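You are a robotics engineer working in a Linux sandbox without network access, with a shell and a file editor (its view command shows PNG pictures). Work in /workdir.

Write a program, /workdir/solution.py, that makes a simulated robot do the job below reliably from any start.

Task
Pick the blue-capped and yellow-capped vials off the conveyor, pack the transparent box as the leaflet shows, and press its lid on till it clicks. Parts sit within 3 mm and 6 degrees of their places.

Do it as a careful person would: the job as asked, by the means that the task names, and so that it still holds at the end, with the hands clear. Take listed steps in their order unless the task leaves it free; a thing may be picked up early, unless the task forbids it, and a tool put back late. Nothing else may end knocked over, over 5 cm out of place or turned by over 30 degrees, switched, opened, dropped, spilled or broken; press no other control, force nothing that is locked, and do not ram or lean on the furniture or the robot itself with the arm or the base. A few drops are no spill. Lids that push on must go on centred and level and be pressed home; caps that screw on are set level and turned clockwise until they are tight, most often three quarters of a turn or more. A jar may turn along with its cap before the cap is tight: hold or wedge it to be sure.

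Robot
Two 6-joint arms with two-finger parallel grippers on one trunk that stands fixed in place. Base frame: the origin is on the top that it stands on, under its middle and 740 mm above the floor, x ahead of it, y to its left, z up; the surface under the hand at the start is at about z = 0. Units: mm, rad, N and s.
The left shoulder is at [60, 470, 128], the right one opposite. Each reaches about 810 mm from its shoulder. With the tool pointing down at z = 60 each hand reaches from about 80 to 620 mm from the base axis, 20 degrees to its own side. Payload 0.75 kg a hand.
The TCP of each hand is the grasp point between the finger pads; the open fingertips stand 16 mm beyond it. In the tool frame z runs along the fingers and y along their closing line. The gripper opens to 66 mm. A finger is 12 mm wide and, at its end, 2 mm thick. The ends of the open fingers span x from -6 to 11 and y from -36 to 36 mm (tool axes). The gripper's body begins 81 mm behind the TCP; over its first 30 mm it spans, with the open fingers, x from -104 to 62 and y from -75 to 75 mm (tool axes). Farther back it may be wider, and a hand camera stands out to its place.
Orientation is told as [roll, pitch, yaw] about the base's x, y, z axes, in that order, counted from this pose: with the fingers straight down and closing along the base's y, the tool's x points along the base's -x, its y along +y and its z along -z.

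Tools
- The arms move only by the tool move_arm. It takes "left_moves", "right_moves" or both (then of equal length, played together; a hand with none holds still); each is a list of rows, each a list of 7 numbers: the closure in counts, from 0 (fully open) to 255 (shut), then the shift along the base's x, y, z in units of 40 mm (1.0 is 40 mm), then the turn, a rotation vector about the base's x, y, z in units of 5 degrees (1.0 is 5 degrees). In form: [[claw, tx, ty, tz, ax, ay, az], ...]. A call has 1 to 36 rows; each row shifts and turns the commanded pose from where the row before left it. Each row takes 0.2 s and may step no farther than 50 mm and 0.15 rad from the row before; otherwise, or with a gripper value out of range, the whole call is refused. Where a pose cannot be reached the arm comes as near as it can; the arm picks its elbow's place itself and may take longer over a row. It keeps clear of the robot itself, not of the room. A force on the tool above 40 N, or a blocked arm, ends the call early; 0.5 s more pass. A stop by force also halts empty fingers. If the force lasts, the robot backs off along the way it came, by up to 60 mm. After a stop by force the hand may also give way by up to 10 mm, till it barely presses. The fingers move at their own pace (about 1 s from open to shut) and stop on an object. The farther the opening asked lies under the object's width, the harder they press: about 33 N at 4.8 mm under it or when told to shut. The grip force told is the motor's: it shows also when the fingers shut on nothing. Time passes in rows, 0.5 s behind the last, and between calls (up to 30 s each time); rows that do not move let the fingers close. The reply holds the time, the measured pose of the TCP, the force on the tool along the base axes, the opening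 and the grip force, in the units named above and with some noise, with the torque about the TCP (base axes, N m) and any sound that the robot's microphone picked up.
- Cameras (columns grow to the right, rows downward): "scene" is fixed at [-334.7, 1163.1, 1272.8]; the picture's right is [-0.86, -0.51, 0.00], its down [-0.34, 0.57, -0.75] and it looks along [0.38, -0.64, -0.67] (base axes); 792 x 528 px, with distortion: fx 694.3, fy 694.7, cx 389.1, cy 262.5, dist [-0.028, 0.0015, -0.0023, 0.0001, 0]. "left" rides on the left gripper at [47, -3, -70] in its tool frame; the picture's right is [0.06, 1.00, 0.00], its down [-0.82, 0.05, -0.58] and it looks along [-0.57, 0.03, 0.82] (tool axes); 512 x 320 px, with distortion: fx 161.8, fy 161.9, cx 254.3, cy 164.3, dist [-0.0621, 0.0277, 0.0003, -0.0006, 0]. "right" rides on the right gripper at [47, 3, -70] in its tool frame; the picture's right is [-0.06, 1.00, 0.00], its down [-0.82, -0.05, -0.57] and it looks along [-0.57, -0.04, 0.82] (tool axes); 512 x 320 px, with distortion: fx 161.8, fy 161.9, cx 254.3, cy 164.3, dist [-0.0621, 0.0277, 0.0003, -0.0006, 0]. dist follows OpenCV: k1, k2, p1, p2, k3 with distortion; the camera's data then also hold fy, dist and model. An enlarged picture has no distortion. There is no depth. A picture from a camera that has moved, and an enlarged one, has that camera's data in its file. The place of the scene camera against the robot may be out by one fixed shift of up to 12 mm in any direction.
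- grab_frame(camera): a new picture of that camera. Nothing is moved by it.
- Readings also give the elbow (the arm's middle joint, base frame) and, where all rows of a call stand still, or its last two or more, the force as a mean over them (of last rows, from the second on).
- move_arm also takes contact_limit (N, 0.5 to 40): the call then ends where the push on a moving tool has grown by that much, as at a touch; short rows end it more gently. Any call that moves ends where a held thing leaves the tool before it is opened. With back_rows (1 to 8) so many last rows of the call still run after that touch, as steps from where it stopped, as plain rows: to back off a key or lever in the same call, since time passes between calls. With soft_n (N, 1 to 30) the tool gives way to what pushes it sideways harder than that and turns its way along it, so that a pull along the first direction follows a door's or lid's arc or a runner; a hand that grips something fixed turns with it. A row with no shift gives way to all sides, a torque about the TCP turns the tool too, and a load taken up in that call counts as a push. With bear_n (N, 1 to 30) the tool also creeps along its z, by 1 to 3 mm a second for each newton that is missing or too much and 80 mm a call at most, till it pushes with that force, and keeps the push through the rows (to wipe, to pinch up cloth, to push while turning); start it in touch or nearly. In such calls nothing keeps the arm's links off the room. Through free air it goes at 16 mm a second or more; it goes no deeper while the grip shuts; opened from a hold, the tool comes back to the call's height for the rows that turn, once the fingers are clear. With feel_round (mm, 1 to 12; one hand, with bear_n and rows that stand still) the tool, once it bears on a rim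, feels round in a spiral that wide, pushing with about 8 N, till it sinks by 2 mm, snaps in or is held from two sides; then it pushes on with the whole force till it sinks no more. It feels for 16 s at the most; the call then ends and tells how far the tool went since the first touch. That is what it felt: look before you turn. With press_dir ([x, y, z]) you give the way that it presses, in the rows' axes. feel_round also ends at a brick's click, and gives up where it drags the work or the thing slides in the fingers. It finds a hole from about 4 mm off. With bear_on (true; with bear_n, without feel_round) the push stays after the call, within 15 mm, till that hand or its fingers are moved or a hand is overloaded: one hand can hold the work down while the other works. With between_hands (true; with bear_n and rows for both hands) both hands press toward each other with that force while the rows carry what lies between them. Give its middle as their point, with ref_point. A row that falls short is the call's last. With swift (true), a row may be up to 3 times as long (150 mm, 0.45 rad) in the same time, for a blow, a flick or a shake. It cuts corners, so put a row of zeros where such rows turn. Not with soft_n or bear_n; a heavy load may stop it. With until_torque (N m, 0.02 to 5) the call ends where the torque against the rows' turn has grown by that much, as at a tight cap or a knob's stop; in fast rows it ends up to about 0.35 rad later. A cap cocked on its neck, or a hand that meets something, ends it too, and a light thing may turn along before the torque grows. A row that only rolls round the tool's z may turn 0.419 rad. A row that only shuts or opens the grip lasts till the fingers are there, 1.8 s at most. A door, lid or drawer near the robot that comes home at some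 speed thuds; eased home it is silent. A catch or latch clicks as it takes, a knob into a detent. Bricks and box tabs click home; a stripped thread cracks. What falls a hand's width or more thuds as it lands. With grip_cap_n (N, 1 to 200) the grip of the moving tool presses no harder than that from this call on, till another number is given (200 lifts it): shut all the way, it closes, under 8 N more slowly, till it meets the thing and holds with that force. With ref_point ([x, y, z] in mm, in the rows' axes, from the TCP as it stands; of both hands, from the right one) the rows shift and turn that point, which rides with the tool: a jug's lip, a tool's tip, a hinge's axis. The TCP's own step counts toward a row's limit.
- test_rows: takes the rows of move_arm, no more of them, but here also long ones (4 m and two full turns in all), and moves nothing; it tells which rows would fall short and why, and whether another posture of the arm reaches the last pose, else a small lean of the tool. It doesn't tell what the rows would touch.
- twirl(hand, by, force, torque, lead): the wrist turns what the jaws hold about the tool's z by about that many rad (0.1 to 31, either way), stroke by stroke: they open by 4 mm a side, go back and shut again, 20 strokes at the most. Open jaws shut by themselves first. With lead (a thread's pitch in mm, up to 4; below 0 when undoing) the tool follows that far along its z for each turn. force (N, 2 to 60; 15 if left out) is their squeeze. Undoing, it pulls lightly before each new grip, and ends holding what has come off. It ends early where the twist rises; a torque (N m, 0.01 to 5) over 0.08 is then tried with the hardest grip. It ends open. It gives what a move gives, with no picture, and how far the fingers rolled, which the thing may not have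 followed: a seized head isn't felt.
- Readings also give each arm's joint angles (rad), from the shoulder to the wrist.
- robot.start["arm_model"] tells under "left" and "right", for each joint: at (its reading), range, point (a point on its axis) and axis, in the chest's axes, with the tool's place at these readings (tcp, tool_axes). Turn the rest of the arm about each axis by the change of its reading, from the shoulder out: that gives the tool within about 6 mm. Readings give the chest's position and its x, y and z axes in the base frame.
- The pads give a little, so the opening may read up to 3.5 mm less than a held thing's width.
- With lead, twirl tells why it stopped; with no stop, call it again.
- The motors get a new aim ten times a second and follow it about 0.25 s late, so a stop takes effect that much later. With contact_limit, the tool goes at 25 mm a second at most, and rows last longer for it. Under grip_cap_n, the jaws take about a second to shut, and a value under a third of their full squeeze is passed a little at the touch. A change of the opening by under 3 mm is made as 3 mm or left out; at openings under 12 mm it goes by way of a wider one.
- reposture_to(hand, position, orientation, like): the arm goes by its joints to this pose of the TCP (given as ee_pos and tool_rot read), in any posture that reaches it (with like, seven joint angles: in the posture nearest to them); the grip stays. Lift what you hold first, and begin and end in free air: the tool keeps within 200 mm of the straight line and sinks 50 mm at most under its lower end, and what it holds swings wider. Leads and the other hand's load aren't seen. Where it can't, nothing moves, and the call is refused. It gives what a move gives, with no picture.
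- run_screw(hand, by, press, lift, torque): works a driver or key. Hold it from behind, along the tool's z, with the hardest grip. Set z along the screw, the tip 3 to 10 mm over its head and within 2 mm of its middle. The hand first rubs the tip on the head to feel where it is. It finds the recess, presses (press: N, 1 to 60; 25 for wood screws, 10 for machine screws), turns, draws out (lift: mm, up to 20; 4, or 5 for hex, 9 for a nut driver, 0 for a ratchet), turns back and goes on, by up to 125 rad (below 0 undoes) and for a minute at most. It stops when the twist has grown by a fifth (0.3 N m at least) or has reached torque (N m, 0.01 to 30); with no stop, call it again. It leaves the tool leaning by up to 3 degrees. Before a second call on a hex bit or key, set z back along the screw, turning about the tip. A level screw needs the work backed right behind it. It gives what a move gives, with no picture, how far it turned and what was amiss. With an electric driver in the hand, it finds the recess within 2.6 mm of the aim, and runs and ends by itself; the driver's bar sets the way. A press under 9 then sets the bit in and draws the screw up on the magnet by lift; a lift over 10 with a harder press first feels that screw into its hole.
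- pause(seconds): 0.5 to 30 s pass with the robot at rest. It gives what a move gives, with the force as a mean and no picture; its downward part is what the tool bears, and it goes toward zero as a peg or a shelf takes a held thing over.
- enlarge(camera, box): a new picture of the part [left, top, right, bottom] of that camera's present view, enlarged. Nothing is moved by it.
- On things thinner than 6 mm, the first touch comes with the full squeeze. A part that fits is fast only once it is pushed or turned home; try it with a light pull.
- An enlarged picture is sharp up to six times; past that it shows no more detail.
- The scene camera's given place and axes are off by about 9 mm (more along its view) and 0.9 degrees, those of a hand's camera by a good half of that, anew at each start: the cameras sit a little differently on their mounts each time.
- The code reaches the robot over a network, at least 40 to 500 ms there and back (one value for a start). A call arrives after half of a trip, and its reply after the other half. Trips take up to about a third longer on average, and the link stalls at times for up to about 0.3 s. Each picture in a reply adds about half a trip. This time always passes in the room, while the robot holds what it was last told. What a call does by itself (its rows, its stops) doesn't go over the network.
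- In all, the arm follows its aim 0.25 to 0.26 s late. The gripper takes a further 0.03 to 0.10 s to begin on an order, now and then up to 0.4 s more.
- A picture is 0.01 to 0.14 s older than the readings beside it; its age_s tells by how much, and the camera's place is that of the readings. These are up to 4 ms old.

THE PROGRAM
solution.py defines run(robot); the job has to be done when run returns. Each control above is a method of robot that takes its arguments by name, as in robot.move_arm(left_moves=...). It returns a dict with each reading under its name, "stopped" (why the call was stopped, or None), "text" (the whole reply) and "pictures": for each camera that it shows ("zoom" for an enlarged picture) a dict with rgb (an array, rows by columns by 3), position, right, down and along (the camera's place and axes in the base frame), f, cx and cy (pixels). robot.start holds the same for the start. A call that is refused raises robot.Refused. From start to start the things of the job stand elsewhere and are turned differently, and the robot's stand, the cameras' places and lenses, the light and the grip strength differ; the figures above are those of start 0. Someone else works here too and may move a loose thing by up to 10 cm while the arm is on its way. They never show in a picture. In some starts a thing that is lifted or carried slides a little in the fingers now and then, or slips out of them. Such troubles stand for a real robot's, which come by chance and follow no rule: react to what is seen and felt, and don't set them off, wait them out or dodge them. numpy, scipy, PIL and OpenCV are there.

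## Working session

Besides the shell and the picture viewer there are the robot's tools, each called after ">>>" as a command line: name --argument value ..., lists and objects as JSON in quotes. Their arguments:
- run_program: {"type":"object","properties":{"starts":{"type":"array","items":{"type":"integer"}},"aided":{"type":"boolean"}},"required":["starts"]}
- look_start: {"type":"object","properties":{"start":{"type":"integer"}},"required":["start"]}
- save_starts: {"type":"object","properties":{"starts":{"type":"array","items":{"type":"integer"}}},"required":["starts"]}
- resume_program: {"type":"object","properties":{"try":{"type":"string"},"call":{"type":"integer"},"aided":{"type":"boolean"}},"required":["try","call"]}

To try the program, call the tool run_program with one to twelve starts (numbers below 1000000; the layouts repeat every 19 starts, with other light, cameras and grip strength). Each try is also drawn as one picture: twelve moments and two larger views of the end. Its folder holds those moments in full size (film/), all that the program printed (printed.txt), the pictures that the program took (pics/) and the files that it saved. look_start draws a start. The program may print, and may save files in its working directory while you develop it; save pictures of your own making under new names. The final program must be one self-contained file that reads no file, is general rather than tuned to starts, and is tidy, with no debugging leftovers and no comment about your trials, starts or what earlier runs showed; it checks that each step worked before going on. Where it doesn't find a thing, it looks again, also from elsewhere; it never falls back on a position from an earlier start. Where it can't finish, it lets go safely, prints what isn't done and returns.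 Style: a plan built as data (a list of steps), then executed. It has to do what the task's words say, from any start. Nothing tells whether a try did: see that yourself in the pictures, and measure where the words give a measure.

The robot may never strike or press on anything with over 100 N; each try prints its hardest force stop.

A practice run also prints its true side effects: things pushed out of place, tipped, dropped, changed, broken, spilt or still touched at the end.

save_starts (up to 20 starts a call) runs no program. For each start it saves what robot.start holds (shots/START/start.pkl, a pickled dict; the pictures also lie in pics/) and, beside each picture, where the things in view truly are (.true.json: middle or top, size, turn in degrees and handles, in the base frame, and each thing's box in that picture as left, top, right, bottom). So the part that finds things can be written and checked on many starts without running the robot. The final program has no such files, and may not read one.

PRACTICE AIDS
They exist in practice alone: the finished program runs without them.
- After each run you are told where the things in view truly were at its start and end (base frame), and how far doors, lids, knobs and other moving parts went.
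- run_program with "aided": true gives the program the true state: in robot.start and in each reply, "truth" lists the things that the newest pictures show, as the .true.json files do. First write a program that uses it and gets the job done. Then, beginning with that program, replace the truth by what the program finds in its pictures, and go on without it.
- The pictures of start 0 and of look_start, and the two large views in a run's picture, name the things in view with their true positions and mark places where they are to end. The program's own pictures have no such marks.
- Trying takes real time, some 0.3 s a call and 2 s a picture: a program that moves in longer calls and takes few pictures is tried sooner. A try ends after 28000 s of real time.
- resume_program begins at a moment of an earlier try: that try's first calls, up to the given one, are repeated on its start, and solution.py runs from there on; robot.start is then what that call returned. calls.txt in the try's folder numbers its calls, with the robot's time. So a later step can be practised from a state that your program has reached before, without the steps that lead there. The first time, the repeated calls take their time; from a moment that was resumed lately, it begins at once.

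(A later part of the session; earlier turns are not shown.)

```bash
cd /workdir && cat src/00_head.py src/70_job.py src/90_plan.py
```

```text
"""Packs the sample vial box: insert, yellow vials, blue vials, desiccant, lid.

The arms' readings are off by several degrees, so each arm first calibrates itself on the
white insert and goes on refining that with every later look.  Each part is measured just
before it is gripped, again in the fingers over its place, and once more after release.
Lengths are in mm and angles in rad; poses are 4 x 4 matrices in the base frame.
"""
from collections import namedtuple
from dataclasses import dataclass

import cv2
import numpy as np
from scipy.ndimage import map_coordinates
from scipy.optimize import least_squares, linear_sum_assignment
from scipy.spatial.transform import Rotation

DEG = np.pi / 180
X, Y, Z = np.eye(3)


class Trouble(Exception):
    """A step did not work out."""



# ---------------------------------------------------------------- the steps of the job

BOSS = len(INSERT.holes)                        # the desiccant's place is numbered after the holes
SPOTS = [*(frame(hole + Z * (INSERT.slab - Vial.sink)) for hole in INSERT.holes),
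         frame(Z * (INSERT.height - DESICCANT.sink))]
BORE_PLAY = 1.0                                 # of the desiccant in the insert, to each side
GREATEST_DRIFT = 1.3                            # so far off the middle of the box the insert may be left

# A search covers the whole table; it begins on the side where the station lays that part out.
FIRST_LOOK = {INSERT: (200, 300), BOX: (235, 0), DESICCANT: (200, -100), LID: (200, -300)}
# The ways to go along the conveyor, taken in turn while a vial is missing: number of views, distance, inward yaw.
SURVEYS = [(4, 240, 10 * DEG), (7, 180, 45 * DEG), (8, 180, -25 * DEG)]


class Job:
    """The steps, each of which checks its result and raises Trouble if it has not worked."""

    def __init__(self, robot):
        self.bench = Bench(robot)
        self.hands = Hands(self.bench)
        self.insert = None
        self.packed = {}                        # by the number of its place
        self.search_from = dict(FIRST_LOOK)
        self.misses = 0                         # searches in a row that have found nothing
        self.centring_looks = iter([0.0, 20 * DEG] * 3)         # their inward yaws; each is used once

    def known(self, kind):
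        return [thing for thing in self.bench.things if thing.kind is kind and thing not in self.packed.values()]

    def note(self, kind, pose, floor):
        """Keeps a thing that has been seen, in place of what was believed to stand there."""
        thing = Thing(kind, flat(*pose[:2, 3], floor, heading(pose)))
        for other in self.known(kind):
            if kind not in VIALS or norm(other.place - thing.place) < 18:
                self.bench.things.remove(other)
        self.bench.things.append(thing)
        self.search_from[kind] = thing.place[:2]
        return thing

    def find(self, kind, distance=300.0):
        """A thing that stands on the table; if it is not known, it is sought outward from where it was last seen.
        A search that follows a vain one looks from other and more places."""
        def plausible(pose):
            sight = np.linspace(carry(pose, Z * kind.height), view.pose[:3, 3], 20)
            return (bench.free(carry(pose, Z * 12), [] if kind is INSERT else bench.obstacles()) > 0
                    and bench.free(sight, []).min() > -8)

        bench = self.bench
        for thing in self.known(kind):
            return thing
        aside, covered = (100 * spokes(self.misses * 120 * DEG), 130) if self.misses else (0, 190)
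        unseen = patch(300, 600, 40) + [300, 0, kind.height / 2]
        unseen = unseen[bench.free(unseen, bench.obstacles()) > 0]
        unseen = unseen[np.argsort(norm((unseen - aside)[:, :2] - self.search_from.get(kind, (300, 0))))]
        while len(unseen):
            place, unseen = unseen[0], unseen[1:]
            arm = bench.nearest(place, [arm for arm in bench.arms if arm.calibrated])
            if not bench.face(arm, place, distance):
                continue
            view = bench.look(arm)
            for pose in bench.make_out(view, kind, place, 200, 0.0, plausible):
                self.misses = 0
                return self.note(kind, pose, 0.0)
            sights = unseen + np.array([0.1, 0.2, 0.3])[:, None, None] * (view.pose[:3, 3] - unseen)
            seen = view.shows(carry(inv(view.pose), unseen[:, None] + kind.hull)).mean(1) > 0.8
            seen &= (bench.free(sights, bench.obstacles()) > 0).all(0) & (norm(unseen - place) < covered)
            unseen = unseen[~seen]
        self.misses += 1
        raise Trouble(f'the {kind.name} is nowhere to be seen')

    def find_insert(self):
        for arm in self.bench.arms[::-1]:
            self.bench.park(arm)
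        insert = self.find(INSERT, 330.0)
        self.bench.calibrate(self.bench.nearest(insert.place), insert)

    def find_box(self):
        bench = self.bench
        arm, box = next(arm for arm in bench.arms if arm.calibrated), self.find(BOX, 400.0)
        middle = box.place + Z * BOX.height / 2
        for yaw in (0, -60, 60):
            view = bench.survey(arm, middle, 270, arm.bearing(middle) + yaw * DEG)
            for found in BOX.locate(view, box.place, 15)[:1]:
                bench.calibration.learn(view, box, found)
                break
            else:
                raise Trouble('the box is not where it seemed to be')
        bench.box = box

    def transfer(self, thing, holder, spot):
        """Picks a thing up and lowers it to its spot in the holder; gives the arm, still holding it, and the seat."""
        bench = self.bench
        arm, grasp = self.hands.choose_arm(thing, holder.pose @ spot)
        if holder.kind is BOX:          # the load will hide the box, so it is measured first from that very posture
            seat = self.hands.choose_turn(arm, holder.pose @ spot, Thing(thing.kind, inv(grasp)))
            arm.set_opening(FULL_OPENING)
            bench.go(arm, shifted(seat @ grasp, Z * (thing.kind.sink + 12)), 20)
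            found = fit(bench.look(arm), BOX.mouth, holder.pose, (3, 3, 1.5, 0.3, 0.3, 1), [6, 3, 2, 2], holder.pose)
            if found.share > 0.6:
                holder = Thing(BOX, found.pose)
        self.hands.pick(arm, thing, grasp)
        return arm, self.hands.seat(arm, holder, spot)

    def pack_insert(self):
        bench = self.bench
        arm, seat = self.transfer(self.find(INSERT), bench.box, frame(Z * BOX.floor))
        self.hands.release(arm)
        insert = self.note(INSERT, seat, BOX.floor)
        for yaw in (-45, 45):
            view = bench.survey(arm, insert.place + Z * INSERT.slab, 230, arm.bearing(insert.place) + yaw * DEG)
            found = next(iter(INSERT.locate(view, insert.place, 20, BOX.floor)), None)
            if found is None or norm(found.pose[:3, 3] - seat[:3, 3]) > 6 or tilt(found.pose) > 2.5 * DEG:
                raise Trouble('the insert does not lie on the floor of the box')
            bench.calibration.learn(view, insert, found)
        self.insert = insert

    def calibrate_other_arm(self):
        for arm in self.bench.arms:
            if not arm.calibrated:
                self.bench.calibrate(arm, self.insert)

    def survey_conveyor(self, count, distance, yaw):
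        def on_belt(pose):
            return abs(carry(inv(bench.station), pose[:3, 3])[0] - CONVEYOR) < 20

        bench = self.bench
        for y in np.linspace(380, -380, count):
            place = carry(bench.station, (CONVEYOR, y, BELT + Vial.height))
            arm = bench.nearest(place)
            view = bench.survey(arm, place, distance, -arm.sign * yaw)
            for kind in VIALS:
                for pose in bench.make_out(view, kind, place, 0.75 * distance, BELT, on_belt):
                    self.note(kind, pose, BELT)

    def pair(self, vials, holes):
        """The vial and the hole to do next: the hardest pair of the matching that is easiest in all."""
        grasps = np.array([[astride(yaw, lean, *Vial.grips[0]) for yaw in ROUND] for lean in LEANS])
        costs = []
        for arm in self.bench.arms:
            taking = np.array([lifting_strain(arm, vial.pose @ grasps).min(1) for vial in vials])
            seating = np.array([lifting_strain(arm, self.insert.pose @ SPOTS[hole] @ grasps).min(1) for hole in holes])
            costs.append((taking[:, None] + seating + Vial.leaning(LEANS)).min(2))
        costs = np.minimum(np.min(costs, 0), 100) ** 2
        vial, hole = max(zip(*linear_sum_assignment(costs)), key=lambda pair: costs[pair])
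        return vials[vial], holes[hole]

    def confirm(self, arm, thing):
        """Checks that a thing which has been let go stands in its seat, if need be from other sides."""
        for yaw in (None, -50, 0, 50):
            if yaw is not None:
                self.bench.face(arm, thing.place + Z * thing.kind.height, 160, arm.bearing(thing.place) + yaw * DEG)
            pose = self.hands.measure(arm, thing)
            if pose is not None and np.abs(pose[:3, 3] - thing.place).max() < 5:
                return
        raise Trouble(f'the {thing.kind.name} does not stand in its place')

    def pack(self, thing, number):
        arm, seat = self.transfer(thing, self.insert, SPOTS[number])
        self.hands.release(arm)
        self.confirm(arm, Thing(thing.kind, seat))
        self.packed[number] = Thing(thing.kind, self.insert.pose @ SPOTS[number])
        self.bench.things.append(self.packed[number])

    def pack_vial(self, kind, holes):
        for survey in SURVEYS:
            if len(self.known(YELLOW)) + len(self.known(BLUE)) + len(self.packed) < len(INSERT.holes):
                self.survey_conveyor(*survey)
        holes = [hole for hole in holes if hole not in self.packed]
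        self.pack(*self.pair(self.known(kind) or [self.find(kind)], holes))

    def pack_desiccant(self):
        self.pack(self.find(DESICCANT), BOSS)

    def measure_drift(self, yaw):
        """How far the insert and the desiccant lie off the middle of the box; None if the picture does not tell."""
        bench, desiccant = self.bench, self.packed[BOSS]
        arm, middle = bench.nearest(desiccant.place), desiccant.place + Z * DESICCANT.height / 2
        view = bench.survey(arm, middle, 270, heading(bench.station) - arm.sign * yaw, 1.6)
        box = fit(view, BOX.clear_rim, bench.box.pose, (4, 4, 2, 0.3, 0.3, 1), [6, 3, 2, 2], bench.box.pose)
        offsets = []
        for thing, outline in ((self.insert, INSERT.openings), (desiccant, DESICCANT.outline)):
            centred = box.pose @ frame(Z * thing.place[2])
            posts = posts_of(other for other in bench.things if other is not thing)
            found = fit(view, outline, centred, (3, 3, 0.1, 0.02, 0.02, 1), [5, 3, 2, 2], centred, posts)
            if not (BOX.trusts(box) and thing.kind.trusts(found)):
                return None
            offsets.append(gap(centred, found.pose)[:3] * [1, 1, 0])
        return offsets

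    def centre_insert(self):
        """Seating the parts shoves the insert about within its play.  If it has gone far, it is drawn back
        by the desiccant, so that all parts end near their places in the box as well as in the insert."""
        desiccant = self.packed[BOSS]
        for drift, handle in filter(None, map(self.measure_drift, self.centring_looks)):
            if norm(drift) < GREATEST_DRIFT:
                return
            arm = self.hands.slide(desiccant, -handle - BORE_PLAY * drift / norm(drift))
            self.confirm(arm, desiccant)
        print('The insert is left where its play in the box has let it go.')

    def close_lid(self):
        bench = self.bench
        for arm in bench.arms:
            arm.heard = ''
        arm, seat = self.transfer(self.find(LID), bench.box, frame(Z * (BOX.height - LID.sink)))
        if not self.hands.press_home(arm):
            raise Trouble('the lid does not click')
        bench.things.append(Thing(LID, seat))
        self.hands.release(arm)

    def stand_clear(self):
        for arm in self.bench.arms:
            arm.set_opening(FULL_OPENING)
            if arm not in self.bench.parked:
                self.bench.park(arm)

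    def recover(self):
        """Empties the hands, raises them, and forgets where the things that are still to be packed were."""
        bench = self.bench
        for arm in bench.arms:
            if arm.load and arm.width < arm.load.kind.width - 8:
                self.search_from[arm.load.kind] = arm.tool[:2, 3]
                arm.load = None
            if arm.load:
                self.hands.put_back(arm)
            elif arm not in bench.parked:
                arm.grip(max(arm.width + 6, 30))
                bench.rise(arm)
        bench.things = [thing for thing in (bench.box, self.insert, *self.packed.values(), *self.known(RED)) if thing]


# ---------------------------------------------------------------- the plan

Step = namedtuple('Step', 'title action arguments', defaults=[()])
MIDDLE_ROW, OUTER_ROWS = range(4), range(4, 12)
PLAN = [
    Step('find the insert and calibrate the arm beside it', Job.find_insert),
    Step('find the box', Job.find_box),
    Step('put the insert into the box', Job.pack_insert),
    Step('calibrate the other arm', Job.calibrate_other_arm),
    *(Step(f'put yellow-capped vial {number + 1} into the middle row', Job.pack_vial, (YELLOW, MIDDLE_ROW))
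      for number in range(len(MIDDLE_ROW))),
    *(Step(f'put blue-capped vial {number + 1} into an outer row', Job.pack_vial, (BLUE, OUTER_ROWS))
      for number in range(len(OUTER_ROWS))),
    Step('put the desiccant into the middle of the insert', Job.pack_desiccant),
    Step('centre the insert in the box', Job.centre_insert),
    Step('press the lid on till it clicks', Job.close_lid),
    Step('take the hands clear', Job.stand_clear),
]
TRIES = 8


def attempt(job, step, troubled=False):
    """Does a step, starting afresh after any trouble; tells whether it is done."""
    job.hands.tried.clear()
    for _ in range(TRIES):
        try:
            if troubled:
                job.recover()
            step.action(job, *step.arguments)
            return True
        except (Trouble, job.bench.robot.Refused) as trouble:
            print(f'{step.title}: {trouble}')
            troubled = True
    return False


def run(robot):
    job = Job(robot)
    for index, step in enumerate(PLAN):
        if not attempt(job, step):
            attempt(job, PLAN[-1], troubled=True)
            print('Not done:', '; '.join(step.title for step in PLAN[index:-1] or [step]))
            return
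```

```bash
cd /workdir && cat tmp/rel5.py; ls runs/049_start637; ls runs | tail -20; cat tmp/cv.py
```

```text
import sys,re; sys.path.insert(0,'/workdir')
from vw import *
for run in sys.argv[1:]:
    R=Run(run)
    for c in map(int,re.findall(r'DRIFT (\d+)',open(f'/workdir/runs/{R.name}/log.txt').read())):
        v=R.view(c); j=Job.__new__(Job); b=j.bench=types.SimpleNamespace(things=v.things,box=[t for t in v.things if t.kind is BOX][0],station=np.eye(4),nearest=lambda p:types.SimpleNamespace(sign=1),survey=lambda *a:v)
        j.insert=[t for t in v.things if t.kind is INSERT][0]; j.packed={BOSS:[t for t in v.things if t.kind is DESICCANT][-1]}
        print(R.name,c,j.measure_drift(0))
calls.txt
ck.pkl
film
film.png
log.txt
pics
printed.txt
rec.pkl
solution.py
views.pkl
048_start628
048_start629
048_start630
048_start631
048_start632
048_start633
048_start634
048_start635
049_start636
049_start637
049_start638
049_start639
049_start640
049_start641
049_start642
049_start643
049_start644
049_start645
049_start646
049_start647
import sys,re; sys.path.insert(0,'/workdir')
from vw import *
ims=[]
for run in sys.argv[1:]:
    R=Run(run)
    for c in re.findall(r'DRIFT (\d+)',open(f'/workdir/runs/{R.name}/log.txt').read()):
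        c=int(c); v=R.view(c); F={f[1]:f for f in R.fits if f[0]==c}
        im=draw(v,[(v.pose@f[3],getattr(KINDS[f[1]],f[2])) for f in F.values()],1.5)
        b=[t for t in v.things if t.kind is BOX][0]
        cv2.putText(im,f'{R.name[-3:]}:{c} cam {(v.pose[:3,3]-b.place).round()}',(3,14),0,0.5,(255,255,0),1); ims.append(im)
sheet(ims,2)
```

```bash
cd /workdir && cat src/60_hands.py
```

```text
# ---------------------------------------------------------------- picking up and seating

LEANS = np.arange(0, 41, 5) * DEG
HOVER = 26.0                    # from this height the fingers are clear of a part, and a part of what is round it


def posts_of(things):
    return [Post(thing.pose, thing.kind.width / 2 + 0.7, thing.kind.height + (-0.3 if thing.kind is INSERT else 0.5))
            for thing in things if thing.kind not in (BOX, LID)]


class Hands:
    """Takes parts up and seats them, measuring as it goes."""

    def __init__(self, bench):
        self.bench = bench
        self.origin = None                      # where the load last stood
        self.tried = []                         # the tool's poses in the grasps made since the last success

    def cost(self, arm, poses, opening, but=None, spare=SPARE):
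        """For each tool pose, how awkward and how cramped it is."""
        cost = lifting_strain(arm, poses, spare)
        reached = np.isfinite(cost)
        room = self.bench.room(poses[reached], hand_points(opening), self.bench.obstacles(but))
        cost[reached] += np.where(room > -1.5, (np.maximum(6 - room, 0) / 2) ** 2, np.inf)
        return cost

    @staticmethod
    def hover(thing, poses, height):
        """The tool poses from which these are approached: straight above or, for a small thing on the
        table, which may stand against the conveyor or under the stand's ledge, back along the fingers."""
        if isinstance(thing.kind, Round) and thing.place[2] < BELT / 2:
            return poses @ frame(-Z * height * 1.15)
        return shifted(poses, Z * height)

    def choose_grasp(self, arm, thing, seat):
        """The cost of the best grasp that also serves at the seat, and that grasp in the thing's frame."""
        kind = thing.kind
        grasps = np.array([[[astride(yaw, lean, *grip) for yaw in kind.yaws] for lean in LEANS] for grip in kind.grips])
        poses, opening = thing.pose @ grasps, kind.width + kind.margin
        taking = np.max([self.cost(arm, self.hover(thing, poses, height), opening, thing) for height in (0, HOVER)], 0)
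        for pose in self.tried:
            taking += 4 * np.exp(-norm((poses - pose)[..., :3, :] * [2, 2, 2, 0.03]).sum(-1) ** 2 / 4)
        seating = self.cost(arm, seat @ grasps, kind.width + 5, thing)
        steps = [round(turned / (2 * np.pi) * len(kind.yaws)) for turned in kind.turns]
        seating = np.min([np.roll(seating, step, 2) for step in steps], 0)
        cost = taking + seating + kind.leaning(LEANS[:, None]) + 0.7 * np.arange(len(grasps))[:, None, None]
        return cost.min(), grasps[np.unravel_index(np.argmin(cost), cost.shape)]

    def choose_arm(self, thing, seat):
        """The arm, and its grasp, that take a thing to its seat with the most ease."""
        options = [(*self.choose_grasp(arm, thing, seat), arm) for arm in self.bench.arms if arm.calibrated]
        cost, grasp, arm = min(options, key=lambda option: option[0])
        if np.isinf(cost):
            raise Trouble(f'there is no way to grip the {thing.kind.name}')
        return arm, grasp

    def choose_turn(self, arm, seat, held):
        """The seat, turned so that the hand has the most ease with a thing that it holds like this."""
        seats = np.array([seat @ flat(0, 0, 0, turned) for turned in held.kind.turns])
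        cost = self.cost(arm, seats @ inv(held.pose), held.kind.width + 5, spare=0.0)
        if np.isinf(cost.min()):
            raise Trouble(f'the {held.kind.name} cannot be seated as it is held')
        return seats[np.argmin(cost)]

    def measure(self, arm, thing):
        """A close look at a thing; gives its pose, or None if it is not about where it should be."""
        kind = thing.kind
        view = self.bench.look(arm, carry(thing.pose, Z * kind.height * 0.7), kind.zoom)
        posts = posts_of(other for other in self.bench.things if other is not thing)
        found = kind.refine(view, thing.pose, posts, 7)
        if not kind.trusts(found):
            found = next(iter(kind.locate(view, thing.place, 12, thing.place[2], posts)), None)
        if found is None or norm(found.pose[:2, 3] - thing.place[:2]) > 15:
            return None
        return kind.turned_like(found.pose, thing.pose)

    def straddle(self, arm, thing, grasp, opening):
        """Measures a thing from just above and takes the open fingers down round it; gives the pose aimed at."""
        kind = thing.kind
        above = kind.height - min(kind.grips)[0] + 6
        arm.set_opening(opening)
        self.bench.go(arm, self.hover(thing, thing.pose @ grasp, above + 10), 20)
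        pose = self.measure(arm, thing)
        if pose is None:
            raise Trouble(f'the {kind.name} is no longer where it was')
        thing.pose = level(pose)
        goal = thing.pose @ grasp
        arm.move(self.hover(thing, goal, above), goal, pace=8.0)
        for allowed in (1.5, 3):
            if norm(gap(arm.tool, goal)[:3]) > allowed:
                arm.nudge(goal, PINCH[:3, 3])
        if norm(gap(arm.tool, goal)[:3]) > 4:
            raise Trouble(f'the fingers do not get down round the {kind.name}')
        return goal

    def slide(self, thing, shift):
        """Shifts a small round thing a little, by shutting the fingers on it where it is to be; gives the arm."""
        kind, shift = thing.kind, shift @ thing.pose[:3, :3]
        yaws, opening = np.arctan2(shift[1], shift[0]) + ROUND[[6, 18]], kind.width + kind.margin + 2 * norm(shift)
        grasps = np.array([shifted(astride(yaw, lean, *kind.grips[0]), shift) for yaw in yaws for lean in LEANS])
        costs = np.array([self.cost(arm, thing.pose @ grasps, opening, thing) for arm in self.bench.arms])
        costs += np.tile(kind.leaning(LEANS), len(yaws))
        if np.isinf(costs.min()):
            raise Trouble(f'there is no way to slide the {kind.name}')
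        side, best = np.unravel_index(np.argmin(costs), costs.shape)
        arm = self.bench.arms[side]
        goal = self.straddle(arm, thing, grasps[best], opening)
        for _ in range(3):
            if abs((inv(goal) @ arm.tool @ PINCH)[1, 3]) > 0.4:
                arm.nudge(goal, PINCH[:3, 3])
        arm.grip(0)
        arm.grip(opening)
        self.bench.rise(arm)
        return arm

    def pick(self, arm, thing, grasp):
        bench, kind = self.bench, thing.kind
        self.tried.append(thing.pose @ grasp)
        self.straddle(arm, thing, grasp, kind.width + kind.margin)
        arm.grip(0)
        if not kind.width - 5 < arm.width < kind.width + 2:
            raise Trouble(f'the fingers have not closed on the {kind.name}')
        bench.things.remove(thing)
        held = inv(arm.tool) @ thing.pose
        across = carry(held, Z * (inv(thing.pose) @ arm.tool @ PINCH)[2, 3])[1]
        arm.load = Thing(kind, shifted(held, -Y * across))
        self.origin = thing.pose
        if isinstance(kind, Round):
            arm.move(self.hover(thing, arm.tool, HOVER), pace=8.0)
            self.origin = flat(*(arm.tool @ arm.load.pose)[:2, 3], thing.place[2])
        else:
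            self.draw_out(arm)
        bench.rise(arm)
        self.check_load(arm)

    def draw_out(self, arm):
        """Slides a wide load, barely lifted, out from under the shoulder or the conveyor."""
        start, hull, blocks = self.origin, arm.load.kind.hull + Z * 20, self.bench.obstacles()
        if clearance(carry(start, hull), blocks).min() > 12:
            return
        moves = np.array([(x, y, yaw * DEG) for x, y, _ in ring(0, 70, 10) for yaw in range(-40, 41, 10)])
        ways = np.array([[frame((x, y, 0)) @ start @ flat(0, 0, 0, yaw) for x, y, yaw in np.linspace(0 * move, move, 4)]
                         for move in moves])
        points = carry(ways, hull)
        rooms = np.array([clearance(points, [block]).min(-1) for block in blocks])
        cost = (norm(moves * [1, 1, 100]) + 15 * np.maximum(12 - rooms[..., -1].min(0), 0)
                + 30 * (np.minimum(rooms[..., 0], 6) - rooms.min(-1)).clip(0).sum(0))
        cost[np.isinf(strain(arm, ways[:, -1] @ inv(arm.load.pose), SPARE))] += 1000
        way = ways[np.argmin(cost)]
        arm.move(*(shifted(pose @ inv(arm.load.pose), Z * 2) for pose in way[[0, -1]]), pace=8.0, touching=True)
        self.origin = way[-1]

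    def look_at_load(self, arm):
        kind = arm.load.kind
        return self.bench.look(arm, carry(arm.tool @ arm.load.pose, Z * kind.height * 0.3), kind.zoom)

    @staticmethod
    def measure_load(view, posts=()):
        """Finds how the load lies in the fingers, in which it may have slid, swung and spun; None if it cannot."""
        arm, kind = view.arm, view.arm.load.kind
        if arm.width < kind.width - 8:
            raise Trouble(f'the {kind.name} has slipped out of the fingers')
        pinch = arm.tool @ PINCH
        best = fit(view, kind.outline, arm.tool @ arm.load.pose, (0.6, 0.6, 0.6, 0.4, 1, 1), [3, 2, 2], pinch, posts)
        if best.share > 0.8 and best.count >= kind.least / 3:
            return best
        spins = range(-16, 17, 8) if kind is INSERT else [0]
        slips = [(slide, swing, spin) for slide in (0, 7) for swing in range(-48, 49, 6) for spin in spins]
        for slide, swing, spin in sorted(slips, key=lambda slip: norm(np.array(slip))):
            slipped = pinch @ twist([0, 0, slide, 0, swing * DEG, 0]) @ inv(PINCH)
            guess = slipped @ arm.load.pose @ flat(0, 0, 0, spin * DEG)
            found = fit(view, kind.outline, guess, (3, 1.5, 3, 1.5, 4, 4), reaches(view, guess, 4), pinch, posts)
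            best = found if found.count * found.share > 1.15 * best.count * best.share else best
            if kind.trusts(best) and best.share > 0.88:
                break
        return best if kind.trusts(best) else None

    def check_load(self, arm):
        """Measures the load in free air, if need be against other backgrounds; gives the picture."""
        for _ in range(3):
            view = self.look_at_load(arm)
            found = self.measure_load(view)
            if found:
                arm.load.pose = inv(arm.tool) @ found.pose
                return view
            arm.pull_up(20)
        raise Trouble(f'the {arm.load.kind.name} cannot be made out in the fingers')

    def inspect(self, arm, holder):
        """Measures the load and, where the picture shows it, the insert that is to hold it; gives the holder's pose."""
        view = self.check_load(arm)
        if holder.kind is INSERT:
            load = Thing(arm.load.kind, arm.tool @ arm.load.pose)
            posts = posts_of([load, *self.bench.things])
            guess, pivot = shove(view, INSERT.openings, holder.pose, 7, posts), flat(*load.place[:2], BOX.floor)
            found = fit(view, INSERT.openings, guess, (1.5, 1.5, 1, 0.3, 0.3, 0.7), [3, 2, 2], pivot, posts)
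            if found.share > 0.5 and found.count > 15:
                return found.pose
        return holder.pose

    def sinks(self, arm, holder, seat, height):
        """Whether the load stands upright at no more than this height over its seat."""
        if (arm.tool @ arm.load.pose)[2, 3] > seat[2, 3] + height:
            return False
        found = self.measure_load(self.look_at_load(arm), posts_of([holder]))
        if not found or found.pose[2, 3] > seat[2, 3] + height or tilt(found.pose) > arm.load.kind.cant:
            return False
        arm.load.pose = inv(arm.tool) @ found.pose
        return True

    def seat(self, arm, holder, spot):
        """Lowers the load to a pose given in the holder's frame; gives that pose as last seen."""
        load, kind, holder = arm.load, arm.load.kind, Thing(holder.kind, holder.pose)

        def lower(height, touching=False):
            arm.nudge(shifted(holder.pose @ spot, Z * height) @ inv(load.pose), load.place, touching=touching)

        def offset():
            return gap(holder.pose @ spot, arm.tool @ load.pose)

        for _ in range(6):
            spot = inv(holder.pose) @ self.choose_turn(arm, holder.pose @ spot, load)
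            self.bench.go(arm, shifted(holder.pose @ spot, Z * (kind.sink + 24)) @ inv(load.pose), 20)
            holder.pose = self.inspect(arm, holder)
            if norm(offset()[3:5]) > 5 * DEG:
                continue
            lower(kind.sink + 11)
            holder.pose = self.inspect(arm, holder)
            for height in (6, 4.5, 3):
                lower(kind.sink + height)
                if norm(offset()[:2]) < 0.7:
                    break
            lower(max(kind.sink - 9, 1), True)
            if not self.sinks(arm, holder, holder.pose @ spot, kind.sink - kind.bite):
                continue
            for _ in range(6):
                if offset()[2] > 2.5 or norm(offset()[:2]) > kind.play:
                    lower(0.5, True)
            if self.sinks(arm, holder, holder.pose @ spot, kind.drop):
                return holder.pose @ spot
        raise Trouble(f'the {kind.name} does not go in')

    @staticmethod
    def press_home(arm):
        """Bears straight down, ever harder, till something clicks, and eases off; tells whether it did."""
        def bear(force):
            arm.send(np.zeros((15, 6)), bear_n=force, press_dir=[0, 0, -1])

        clicked = False
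        for force in (12, 19, 24, 29):
            if not clicked:
                bear(force)
                clicked = 'snap' in arm.heard or 'click' in arm.heard
        bear(2)
        arm.lead = np.zeros(6)
        return clicked

    def release(self, arm):
        arm.grip(arm.load.kind.width + 5)
        arm.load = None
        self.bench.rise(arm)

    def put_back(self, arm):
        """Stands the load where it came from or, failing that, on whatever lies below it."""
        try:
            place = self.choose_turn(arm, self.origin, arm.load)
            self.bench.go(arm, shifted(place @ inv(arm.load.pose), Z * 30), 20)
            found = self.measure_load(self.look_at_load(arm))
            if found and tilt(found.pose) < 15 * DEG:
                arm.load.pose = inv(arm.tool) @ found.pose
            for _ in range(2):
                arm.nudge(place @ inv(arm.load.pose), arm.load.place, touching=True)
        except Trouble:
            arm.send([np.r_[-Z * 5, 0, 0, 0]] * int((arm.tool @ arm.load.pose)[2, 3] / 5 + 1), contact_limit=28)
        self.release(arm)
```

```bash
cd /workdir && cp -r src old/src_049 && sed -i 's/^GREATEST_DRIFT = 1.3 /GREATEST_DRIFT = 1.1 /' src/70_job.py && grep -n "GREATEST_DRIFT" src/*.py && cat src/10_geometry.py src/20_arm.py
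```

```text
src/70_job.py:9:GREATEST_DRIFT = 1.1                            # so far off the middle of the box the insert may be left
src/70_job.py:197:            if norm(drift) < GREATEST_DRIFT:

# ---------------------------------------------------------------- geometry

def turn(vector):
    return cv2.Rodrigues(np.array(vector, float))[0]


def frame(position=(0, 0, 0), rotation=np.eye(3)):
    pose = np.eye(4)
    pose[:3, :3], pose[:3, 3] = rotation, position
    return pose


def flat(x, y, z, yaw=0.0):
    return frame((x, y, z), turn(Z * yaw))


def twist(vector):
    return frame(vector[:3], turn(vector[3:]))


def untwist(pose):
    return np.concatenate([pose[..., :3, 3], Rotation.from_matrix(pose[..., :3, :3]).as_rotvec()], -1)


def inv(pose):
    return np.linalg.inv(pose)


def carry(pose, points):
    return np.asarray(points, float) @ np.swapaxes(pose[..., :3, :3], -1, -2) + (
        pose[..., None, :3, 3] if pose.ndim > 2 else pose[:3, 3])


def shifted(pose, shift):
    return frame(shift) @ pose


def gap(start, goal):
    """Shift and rotation vector, in base axes, that lead from one pose to the other."""
    rotation = goal[..., :3, :3] @ np.swapaxes(start[..., :3, :3], -1, -2)
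    return np.concatenate([goal[..., :3, 3] - start[..., :3, 3], Rotation.from_matrix(rotation).as_rotvec()], -1)


def wrap(angle, period=2 * np.pi):
    return (angle + period / 2) % period - period / 2


def heading(pose):
    return np.arctan2(pose[1, 0], pose[0, 0])


def tilt(pose):
    return np.arccos(np.clip(pose[2, 2], -1, 1))


def norm(vector):
    return np.linalg.norm(vector, axis=-1)


def spokes(angles):
    angles = np.asarray(angles, float)
    return np.stack([np.cos(angles), np.sin(angles), np.zeros_like(angles)], -1)


DOWN = np.diag([-1.0, 1.0, -1.0])


def attitude(yaw, lean=0.0, roll=0.0):
    """Tool axes: fingers down, their tips swung by lean towards the direction yaw."""
    return turn(Z * yaw) @ turn(-Y * lean) @ turn(X * roll) @ DOWN


def tool_yaw(pose):
    return np.arctan2(-pose[..., 0, 1], pose[..., 1, 1])


# ---------------------------------------------------------------- arms

JOINTS = [0, 1, 3, 4, 5, 6]
PLAY = np.array([0.12, 0.95, 0.4, 0.1, 0.15, 0.1]) * DEG     # how far friction lets each joint trail
URGE = PLAY * [1, 2.5, 1, 1, 1, 1]                           # how far at most a joint is urged on when in touch
WRIST = np.array([0.0, 0.0, -200.0])                         # in the tool frame
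FULL_OPENING = 66.0
TIP = 16.0                                                   # the fingertips lie this far beyond the TCP
PINCH = frame((2.5, 0.0, TIP - 7))                           # amid the part of the pads that grips
# Spread of an arm's unknowns: joint offsets, camera mount, give under gravity, footing on the bench.
SPREAD = np.r_[np.full(6, 2 * DEG), 4, 4, 7, np.full(3, 0.6 * DEG), np.full(4, 0.3 * DEG / 300),
               2, 2, 2, 0.5 * DEG, 0.5 * DEG]


def finger_span(z):
    """A finger's lowest and highest tool x, and its thickness, at tool z."""
    back = np.clip(TIP - z, 0, None)
    return -2 - 0.42 * back, 9.5 + 0.24 * back, np.minimum(2 + 0.36 * back, 24)


def camera_pose(picture):
    axes = np.array([picture['right'], picture['down'], picture['along']]).T
    return frame(picture['position'], Rotation.from_matrix(axes).as_matrix())


class Arm:
    """One arm: its calibrated kinematics and moves that allow for the joints' friction."""

    def __init__(self, robot, side):
        self.robot, self.side = robot, side
        start, model = robot.start, robot.start['arm_model'][side]
        chest = frame(start['chest position'])
        points = carry(chest, np.array(model['point'])[JOINTS])
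        axes = np.array(model['axis'])[JOINTS]
        self.screws = np.zeros((6, 4, 4))
        for screw, point, axis in zip(self.screws, points, axes / norm(axes)[:, None]):
            screw[:3, :3] = np.cross(np.eye(3), axis)
            screw[:3, 3] = np.cross(point, axis)
        self.rest = np.array(model['at'])[JOINTS]
        self.limits = np.array(model['range'])[JOINTS]
        self.limits[[2, 4], 0] = 0.12           # neither the elbow nor the wrist is to be straightened
        self.rest_tool = chest @ frame(model['tcp'], Rotation.from_matrix(np.array(model['tool_axes']).T).as_matrix())
        self.shoulder = points[1]
        self.sign = np.sign(self.shoulder[1])
        self.errors = np.zeros(len(SPREAD))
        self.lead = np.zeros(6)                 # how far each joint's aim lies ahead of the joint
        self.claw = 0.0
        self.calibrated = False
        self.heard = ''
        self.load = None                        # the thing in the fingers, with its pose in the tool frame
        self.read(start)
        self.mount = inv(self.reading) @ camera_pose(start['pictures'][side])
        self.mountings = [np.c_[np.diag([10, 0.4, 0.4, 0.4]), [10, 0, 0, 0]]]
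        self.wide = View(start['pictures'][side], self)

    def forward(self, angles):
        pose = np.eye(4)
        for screw, angle in zip(self.screws, np.moveaxis(angles - self.rest, -1, 0)):
            angle = np.asarray(angle)[..., None, None]
            pose = pose @ (np.eye(4) + np.sin(angle) * screw + (1 - np.cos(angle)) * (screw @ screw))
        return pose @ self.rest_tool

    def levers(self, angles):
        """How much the hand rises per radian of the four joints that bear its weight."""
        nudged = self.forward(angles[..., None, :] + np.vstack([np.zeros(6), np.eye(6)[1:5] * 1e-4]))
        heights = nudged[..., 2, 3] + nudged[..., 2, 2] * WRIST[2] / 2
        return (heights[..., 1:] - heights[..., :1]) / 1e-4

    def tool_at(self, angles, errors=None, levers=None):
        """Where the tool truly is when the motors read these angles."""
        errors = self.errors if errors is None else errors
        true = angles + errors[:6]
        true[..., 1:5] -= errors[12:16] * (self.levers(angles) if levers is None else levers)
        foot = self.shoulder * [1, 1, 0]
        return frame(foot + errors[16:19], turn([*errors[19:21], 0])) @ frame(-foot) @ self.forward(true)

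    def lens(self, errors=None):
        """The camera's pose in the tool frame."""
        return self.mount @ twist((self.errors if errors is None else errors)[6:12])

    @property
    def tool(self):
        return self.tool_at(self.angles)

    @staticmethod
    def rates(model, angles):
        """A model's pose at these angles and its Jacobian."""
        poses = model(angles + np.vstack([np.zeros(6), np.eye(6) * 1e-5]))
        return poses[0], gap(poses[:1], poses[1:]).T / 1e-5

    def solve(self, model, goal, angles, rounds=6):
        scale = np.r_[1, 1, 1, 200, 200, 200][:, None]
        for _ in range(rounds):
            pose, rates = self.rates(model, angles)
            rates, miss = rates * scale, gap(pose, goal) * scale[:, 0]
            if norm(miss) < 1e-3:
                break
            angles = angles + np.linalg.solve(rates.T @ rates + 20 * np.eye(6), rates.T @ miss)
        return angles

    def blend(self, angles, pose):
        """The joint angles that best agree with noisy readings of themselves and of the tool's pose."""
        model, rates = self.rates(self.forward, angles)
        weights = 1 / np.repeat([0.12, 0.05 * DEG], 3)
        rates, miss = rates * weights[:, None], gap(model, pose) * weights
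        return angles + np.linalg.solve(rates.T @ rates + np.eye(6) / (0.04 * DEG) ** 2, rates.T @ miss)

    def read(self, reply):
        key = self.side + '_'
        rotation = Rotation.from_euler('xyz', reply[key + 'tool_rot']).as_matrix() @ DOWN
        self.reading = frame(reply[key + 'ee_pos'], rotation)
        self.angles = self.blend(np.array(reply[key + 'joint angles'])[JOINTS], self.reading)
        self.width = reply[key + 'gripper_width']
        self.force = np.array(reply[key + 'ft_force'])
        self.heard += str(reply.get('heard') or '')

    def read_camera(self, told):
        """Takes a picture's pose as a newer reading.  How far out the camera sits, and the one
        shift by which these poses are off, are worked out from all pictures so far."""
        usual = np.array([47.25, -2.8 * self.sign, -70.0])
        self.mountings.append(np.c_[self.reading[:3, :3] @ usual, np.eye(3), (told - self.reading)[:3, 3]])
        rows = np.vstack(self.mountings)
        scale, *shift = np.linalg.lstsq(rows[:, :4], rows[:, 4], rcond=None)[0]
        self.mount[:3, 3] = scale * usual
        angles = self.solve(self.forward, inv(frame(shift)) @ told @ inv(self.mount), self.angles)
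        self.lead, self.angles = self.lead + self.angles - angles, angles

    def bearing(self, point):
        return np.arctan2(point[1] - self.shoulder[1], point[0] - self.shoulder[0])

    def route(self, start, goal, pace):
        """Poses from start to goal on an arc round the shoulder that does not wind up the wrist."""
        def polar(pose):
            offset, bearing, yaw = pose[:3, 3] - self.shoulder, self.bearing(pose[:3, 3]), tool_yaw(pose)
            lean = untwist(frame(rotation=turn(-Z * yaw) @ pose[:3, :3] @ DOWN))[3:]
            return np.r_[bearing, norm(offset[:2]), offset[2], wrap(yaw - bearing), lean]

        def poses(count):
            return np.array([frame(self.shoulder + radius * spokes(bearing) + height * Z,
                                   turn(Z * (bearing + yaw)) @ turn(lean) @ DOWN)
                             for bearing, radius, height, yaw, *lean in np.linspace(*ends, count + 1)])

        ends = polar(start), polar(goal)
        coarse = poses(8)
        steps = gap(coarse[:-1], coarse[1:])
        longest = max(norm(steps[:, :3]).max() / pace, norm(steps[:, 3:]).max() / min(0.12, pace / 100))
        return poses(max(1, int(np.ceil(8 * longest))))

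    def send(self, steps, **options):
        """Plays steps (shift and rotation vector each); returns why the arm stopped, or None."""
        rows = [[self.claw, *map(float, step[:3] / 40), *map(float, step[3:] / (5 * DEG))] for step in steps]
        for first in range(0, len(rows), 36):
            reply = self.robot.move_arm(**{self.side + '_moves': rows[first:first + 36]}, **options)
            self.read(reply)
            if reply['stopped']:
                return reply['stopped']
        return None

    def follow(self, trail, touching=False):
        """Takes the joints through these angles, aiming each past them by its play.  In free air, what a move
        falls short by is made up by the next one; in touch, only so far that the push stays light."""
        most = URGE if touching else PLAY
        aims, lead, resting = [self.angles + self.lead], np.clip(self.lead, -most, most), self.angles
        for angles in trail:
            moving, way = np.abs(angles - resting) > 0.02 * DEG, np.sign(angles - resting)
            lead = np.where(moving, way * np.maximum(way * lead, PLAY), lead)
            if len(aims) == 1:
                aims.append(resting + lead)
            aims.append(angles + lead)
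            resting = np.where(moving, angles, resting)
        poses, before, steps = self.forward(np.array(aims)), self.angles, []
        for step in gap(poses[:-1], poses[1:]):
            count = int(max(norm(step[:3]) / 48, norm(step[3:]) / 0.145)) + 1
            steps += [step / count] * count
        stopped = self.send([*steps, np.zeros(6)])
        if stopped:
            self.lead = np.zeros(6)
            raise Trouble(f'the {self.side} arm was {stopped.split(";")[0]}')
        self.lead = aims[-1] - self.angles
        if not touching:
            self.lead = np.where(np.abs(self.angles - before) > 0.3 * DEG, lead, np.clip(self.lead, -PLAY, PLAY))

    def trail(self, goals, pace):
        """The joint angles on the way through these true poses, or None if the arm cannot take it."""
        trail, start = [self.angles], self.tool
        for goal in goals:
            for pose in self.route(start, goal, pace)[1:]:
                angles = self.solve(self.tool_at, pose, trail[-1], 4)
                beyond = np.abs(angles - self.limits.mean(1)) - np.ptp(self.limits, axis=1) / 2 + 0.02
                if (beyond > 0).any() or np.abs(angles - trail[-1]).max() > 0.6:
                    return None
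                trail.append(angles)
            trail.append(trail[-1])
            start = goal
        return trail[1:-1]

    def move(self, *goals, pace=36.0, touching=False):
        trail = self.trail(goals, pace)
        if trail is None:
            raise Trouble(f'the {self.side} arm cannot reach there')
        self.follow(trail, touching)

    def pull_up(self, height, pace=14.0):
        """Straight up if the joints allow it, else as straight as they do."""
        trail = self.trail([shifted(self.tool, Z * height)], pace)
        if trail is None:
            self.send([np.r_[Z * pace, 0, 0, 0]] * int(height / pace + 1))
        else:
            self.follow(trail)

    def nudge(self, goal, point, pace=4.0, touching=False):
        """A small exact move of a point of the tool.  The shoulder has too much play to turn
        back by a little, so the tool tilts slightly instead."""
        pose, rates = self.rates(lambda angles: self.tool_at(angles) @ frame(point), self.angles)
        miss = gap(pose, goal @ frame(point))
        step = np.linalg.solve(rates, miss)
        if step[1] * self.lead[1] < 0.5 * abs(step[1]) * PLAY[1] and abs(step[1]) < 0.5 * DEG:
            weights = np.array([10, 10, 2, 2 / DEG, 2 / DEG, 10 / DEG])
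            others = [0, 2, 3, 4, 5]
            step = np.zeros(6)
            step[others] = np.linalg.lstsq(rates[:, others] * weights[:, None], miss * weights, rcond=None)[0]
        count = int(max(norm(miss[:3]) / pace, norm(miss[3:]) / (2 * DEG))) + 1
        self.follow(self.angles + np.linspace(0, 1, count + 1)[1:, None] * step, touching)

    def set_opening(self, width):
        """Sets the opening that the next move will ask for."""
        self.claw = float(np.clip(255 * (1 - width / FULL_OPENING), 0, 255))

    def grip(self, width):
        """Opens or shuts the fingers and waits till they rest."""
        self.set_opening(width)
        for _ in range(4):
            before = self.width
            self.send(np.zeros((3, 6)))
            if abs(self.width - width) < 0.6 or abs(self.width - before) < 0.3:
                break


def astride(yaw, lean, height, setback):
    """The tool pose astride an upright axis at the origin, with the fingertips down to this height."""
    axes = attitude(yaw, lean)
    corners = np.array([[x, 0, TIP] for x in finger_span(TIP)[:2]]) - PINCH[:3, 3]
    return frame(Z * (height - (corners @ axes[2]).min()) - setback * spokes(yaw), axes) @ inv(PINCH)
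```

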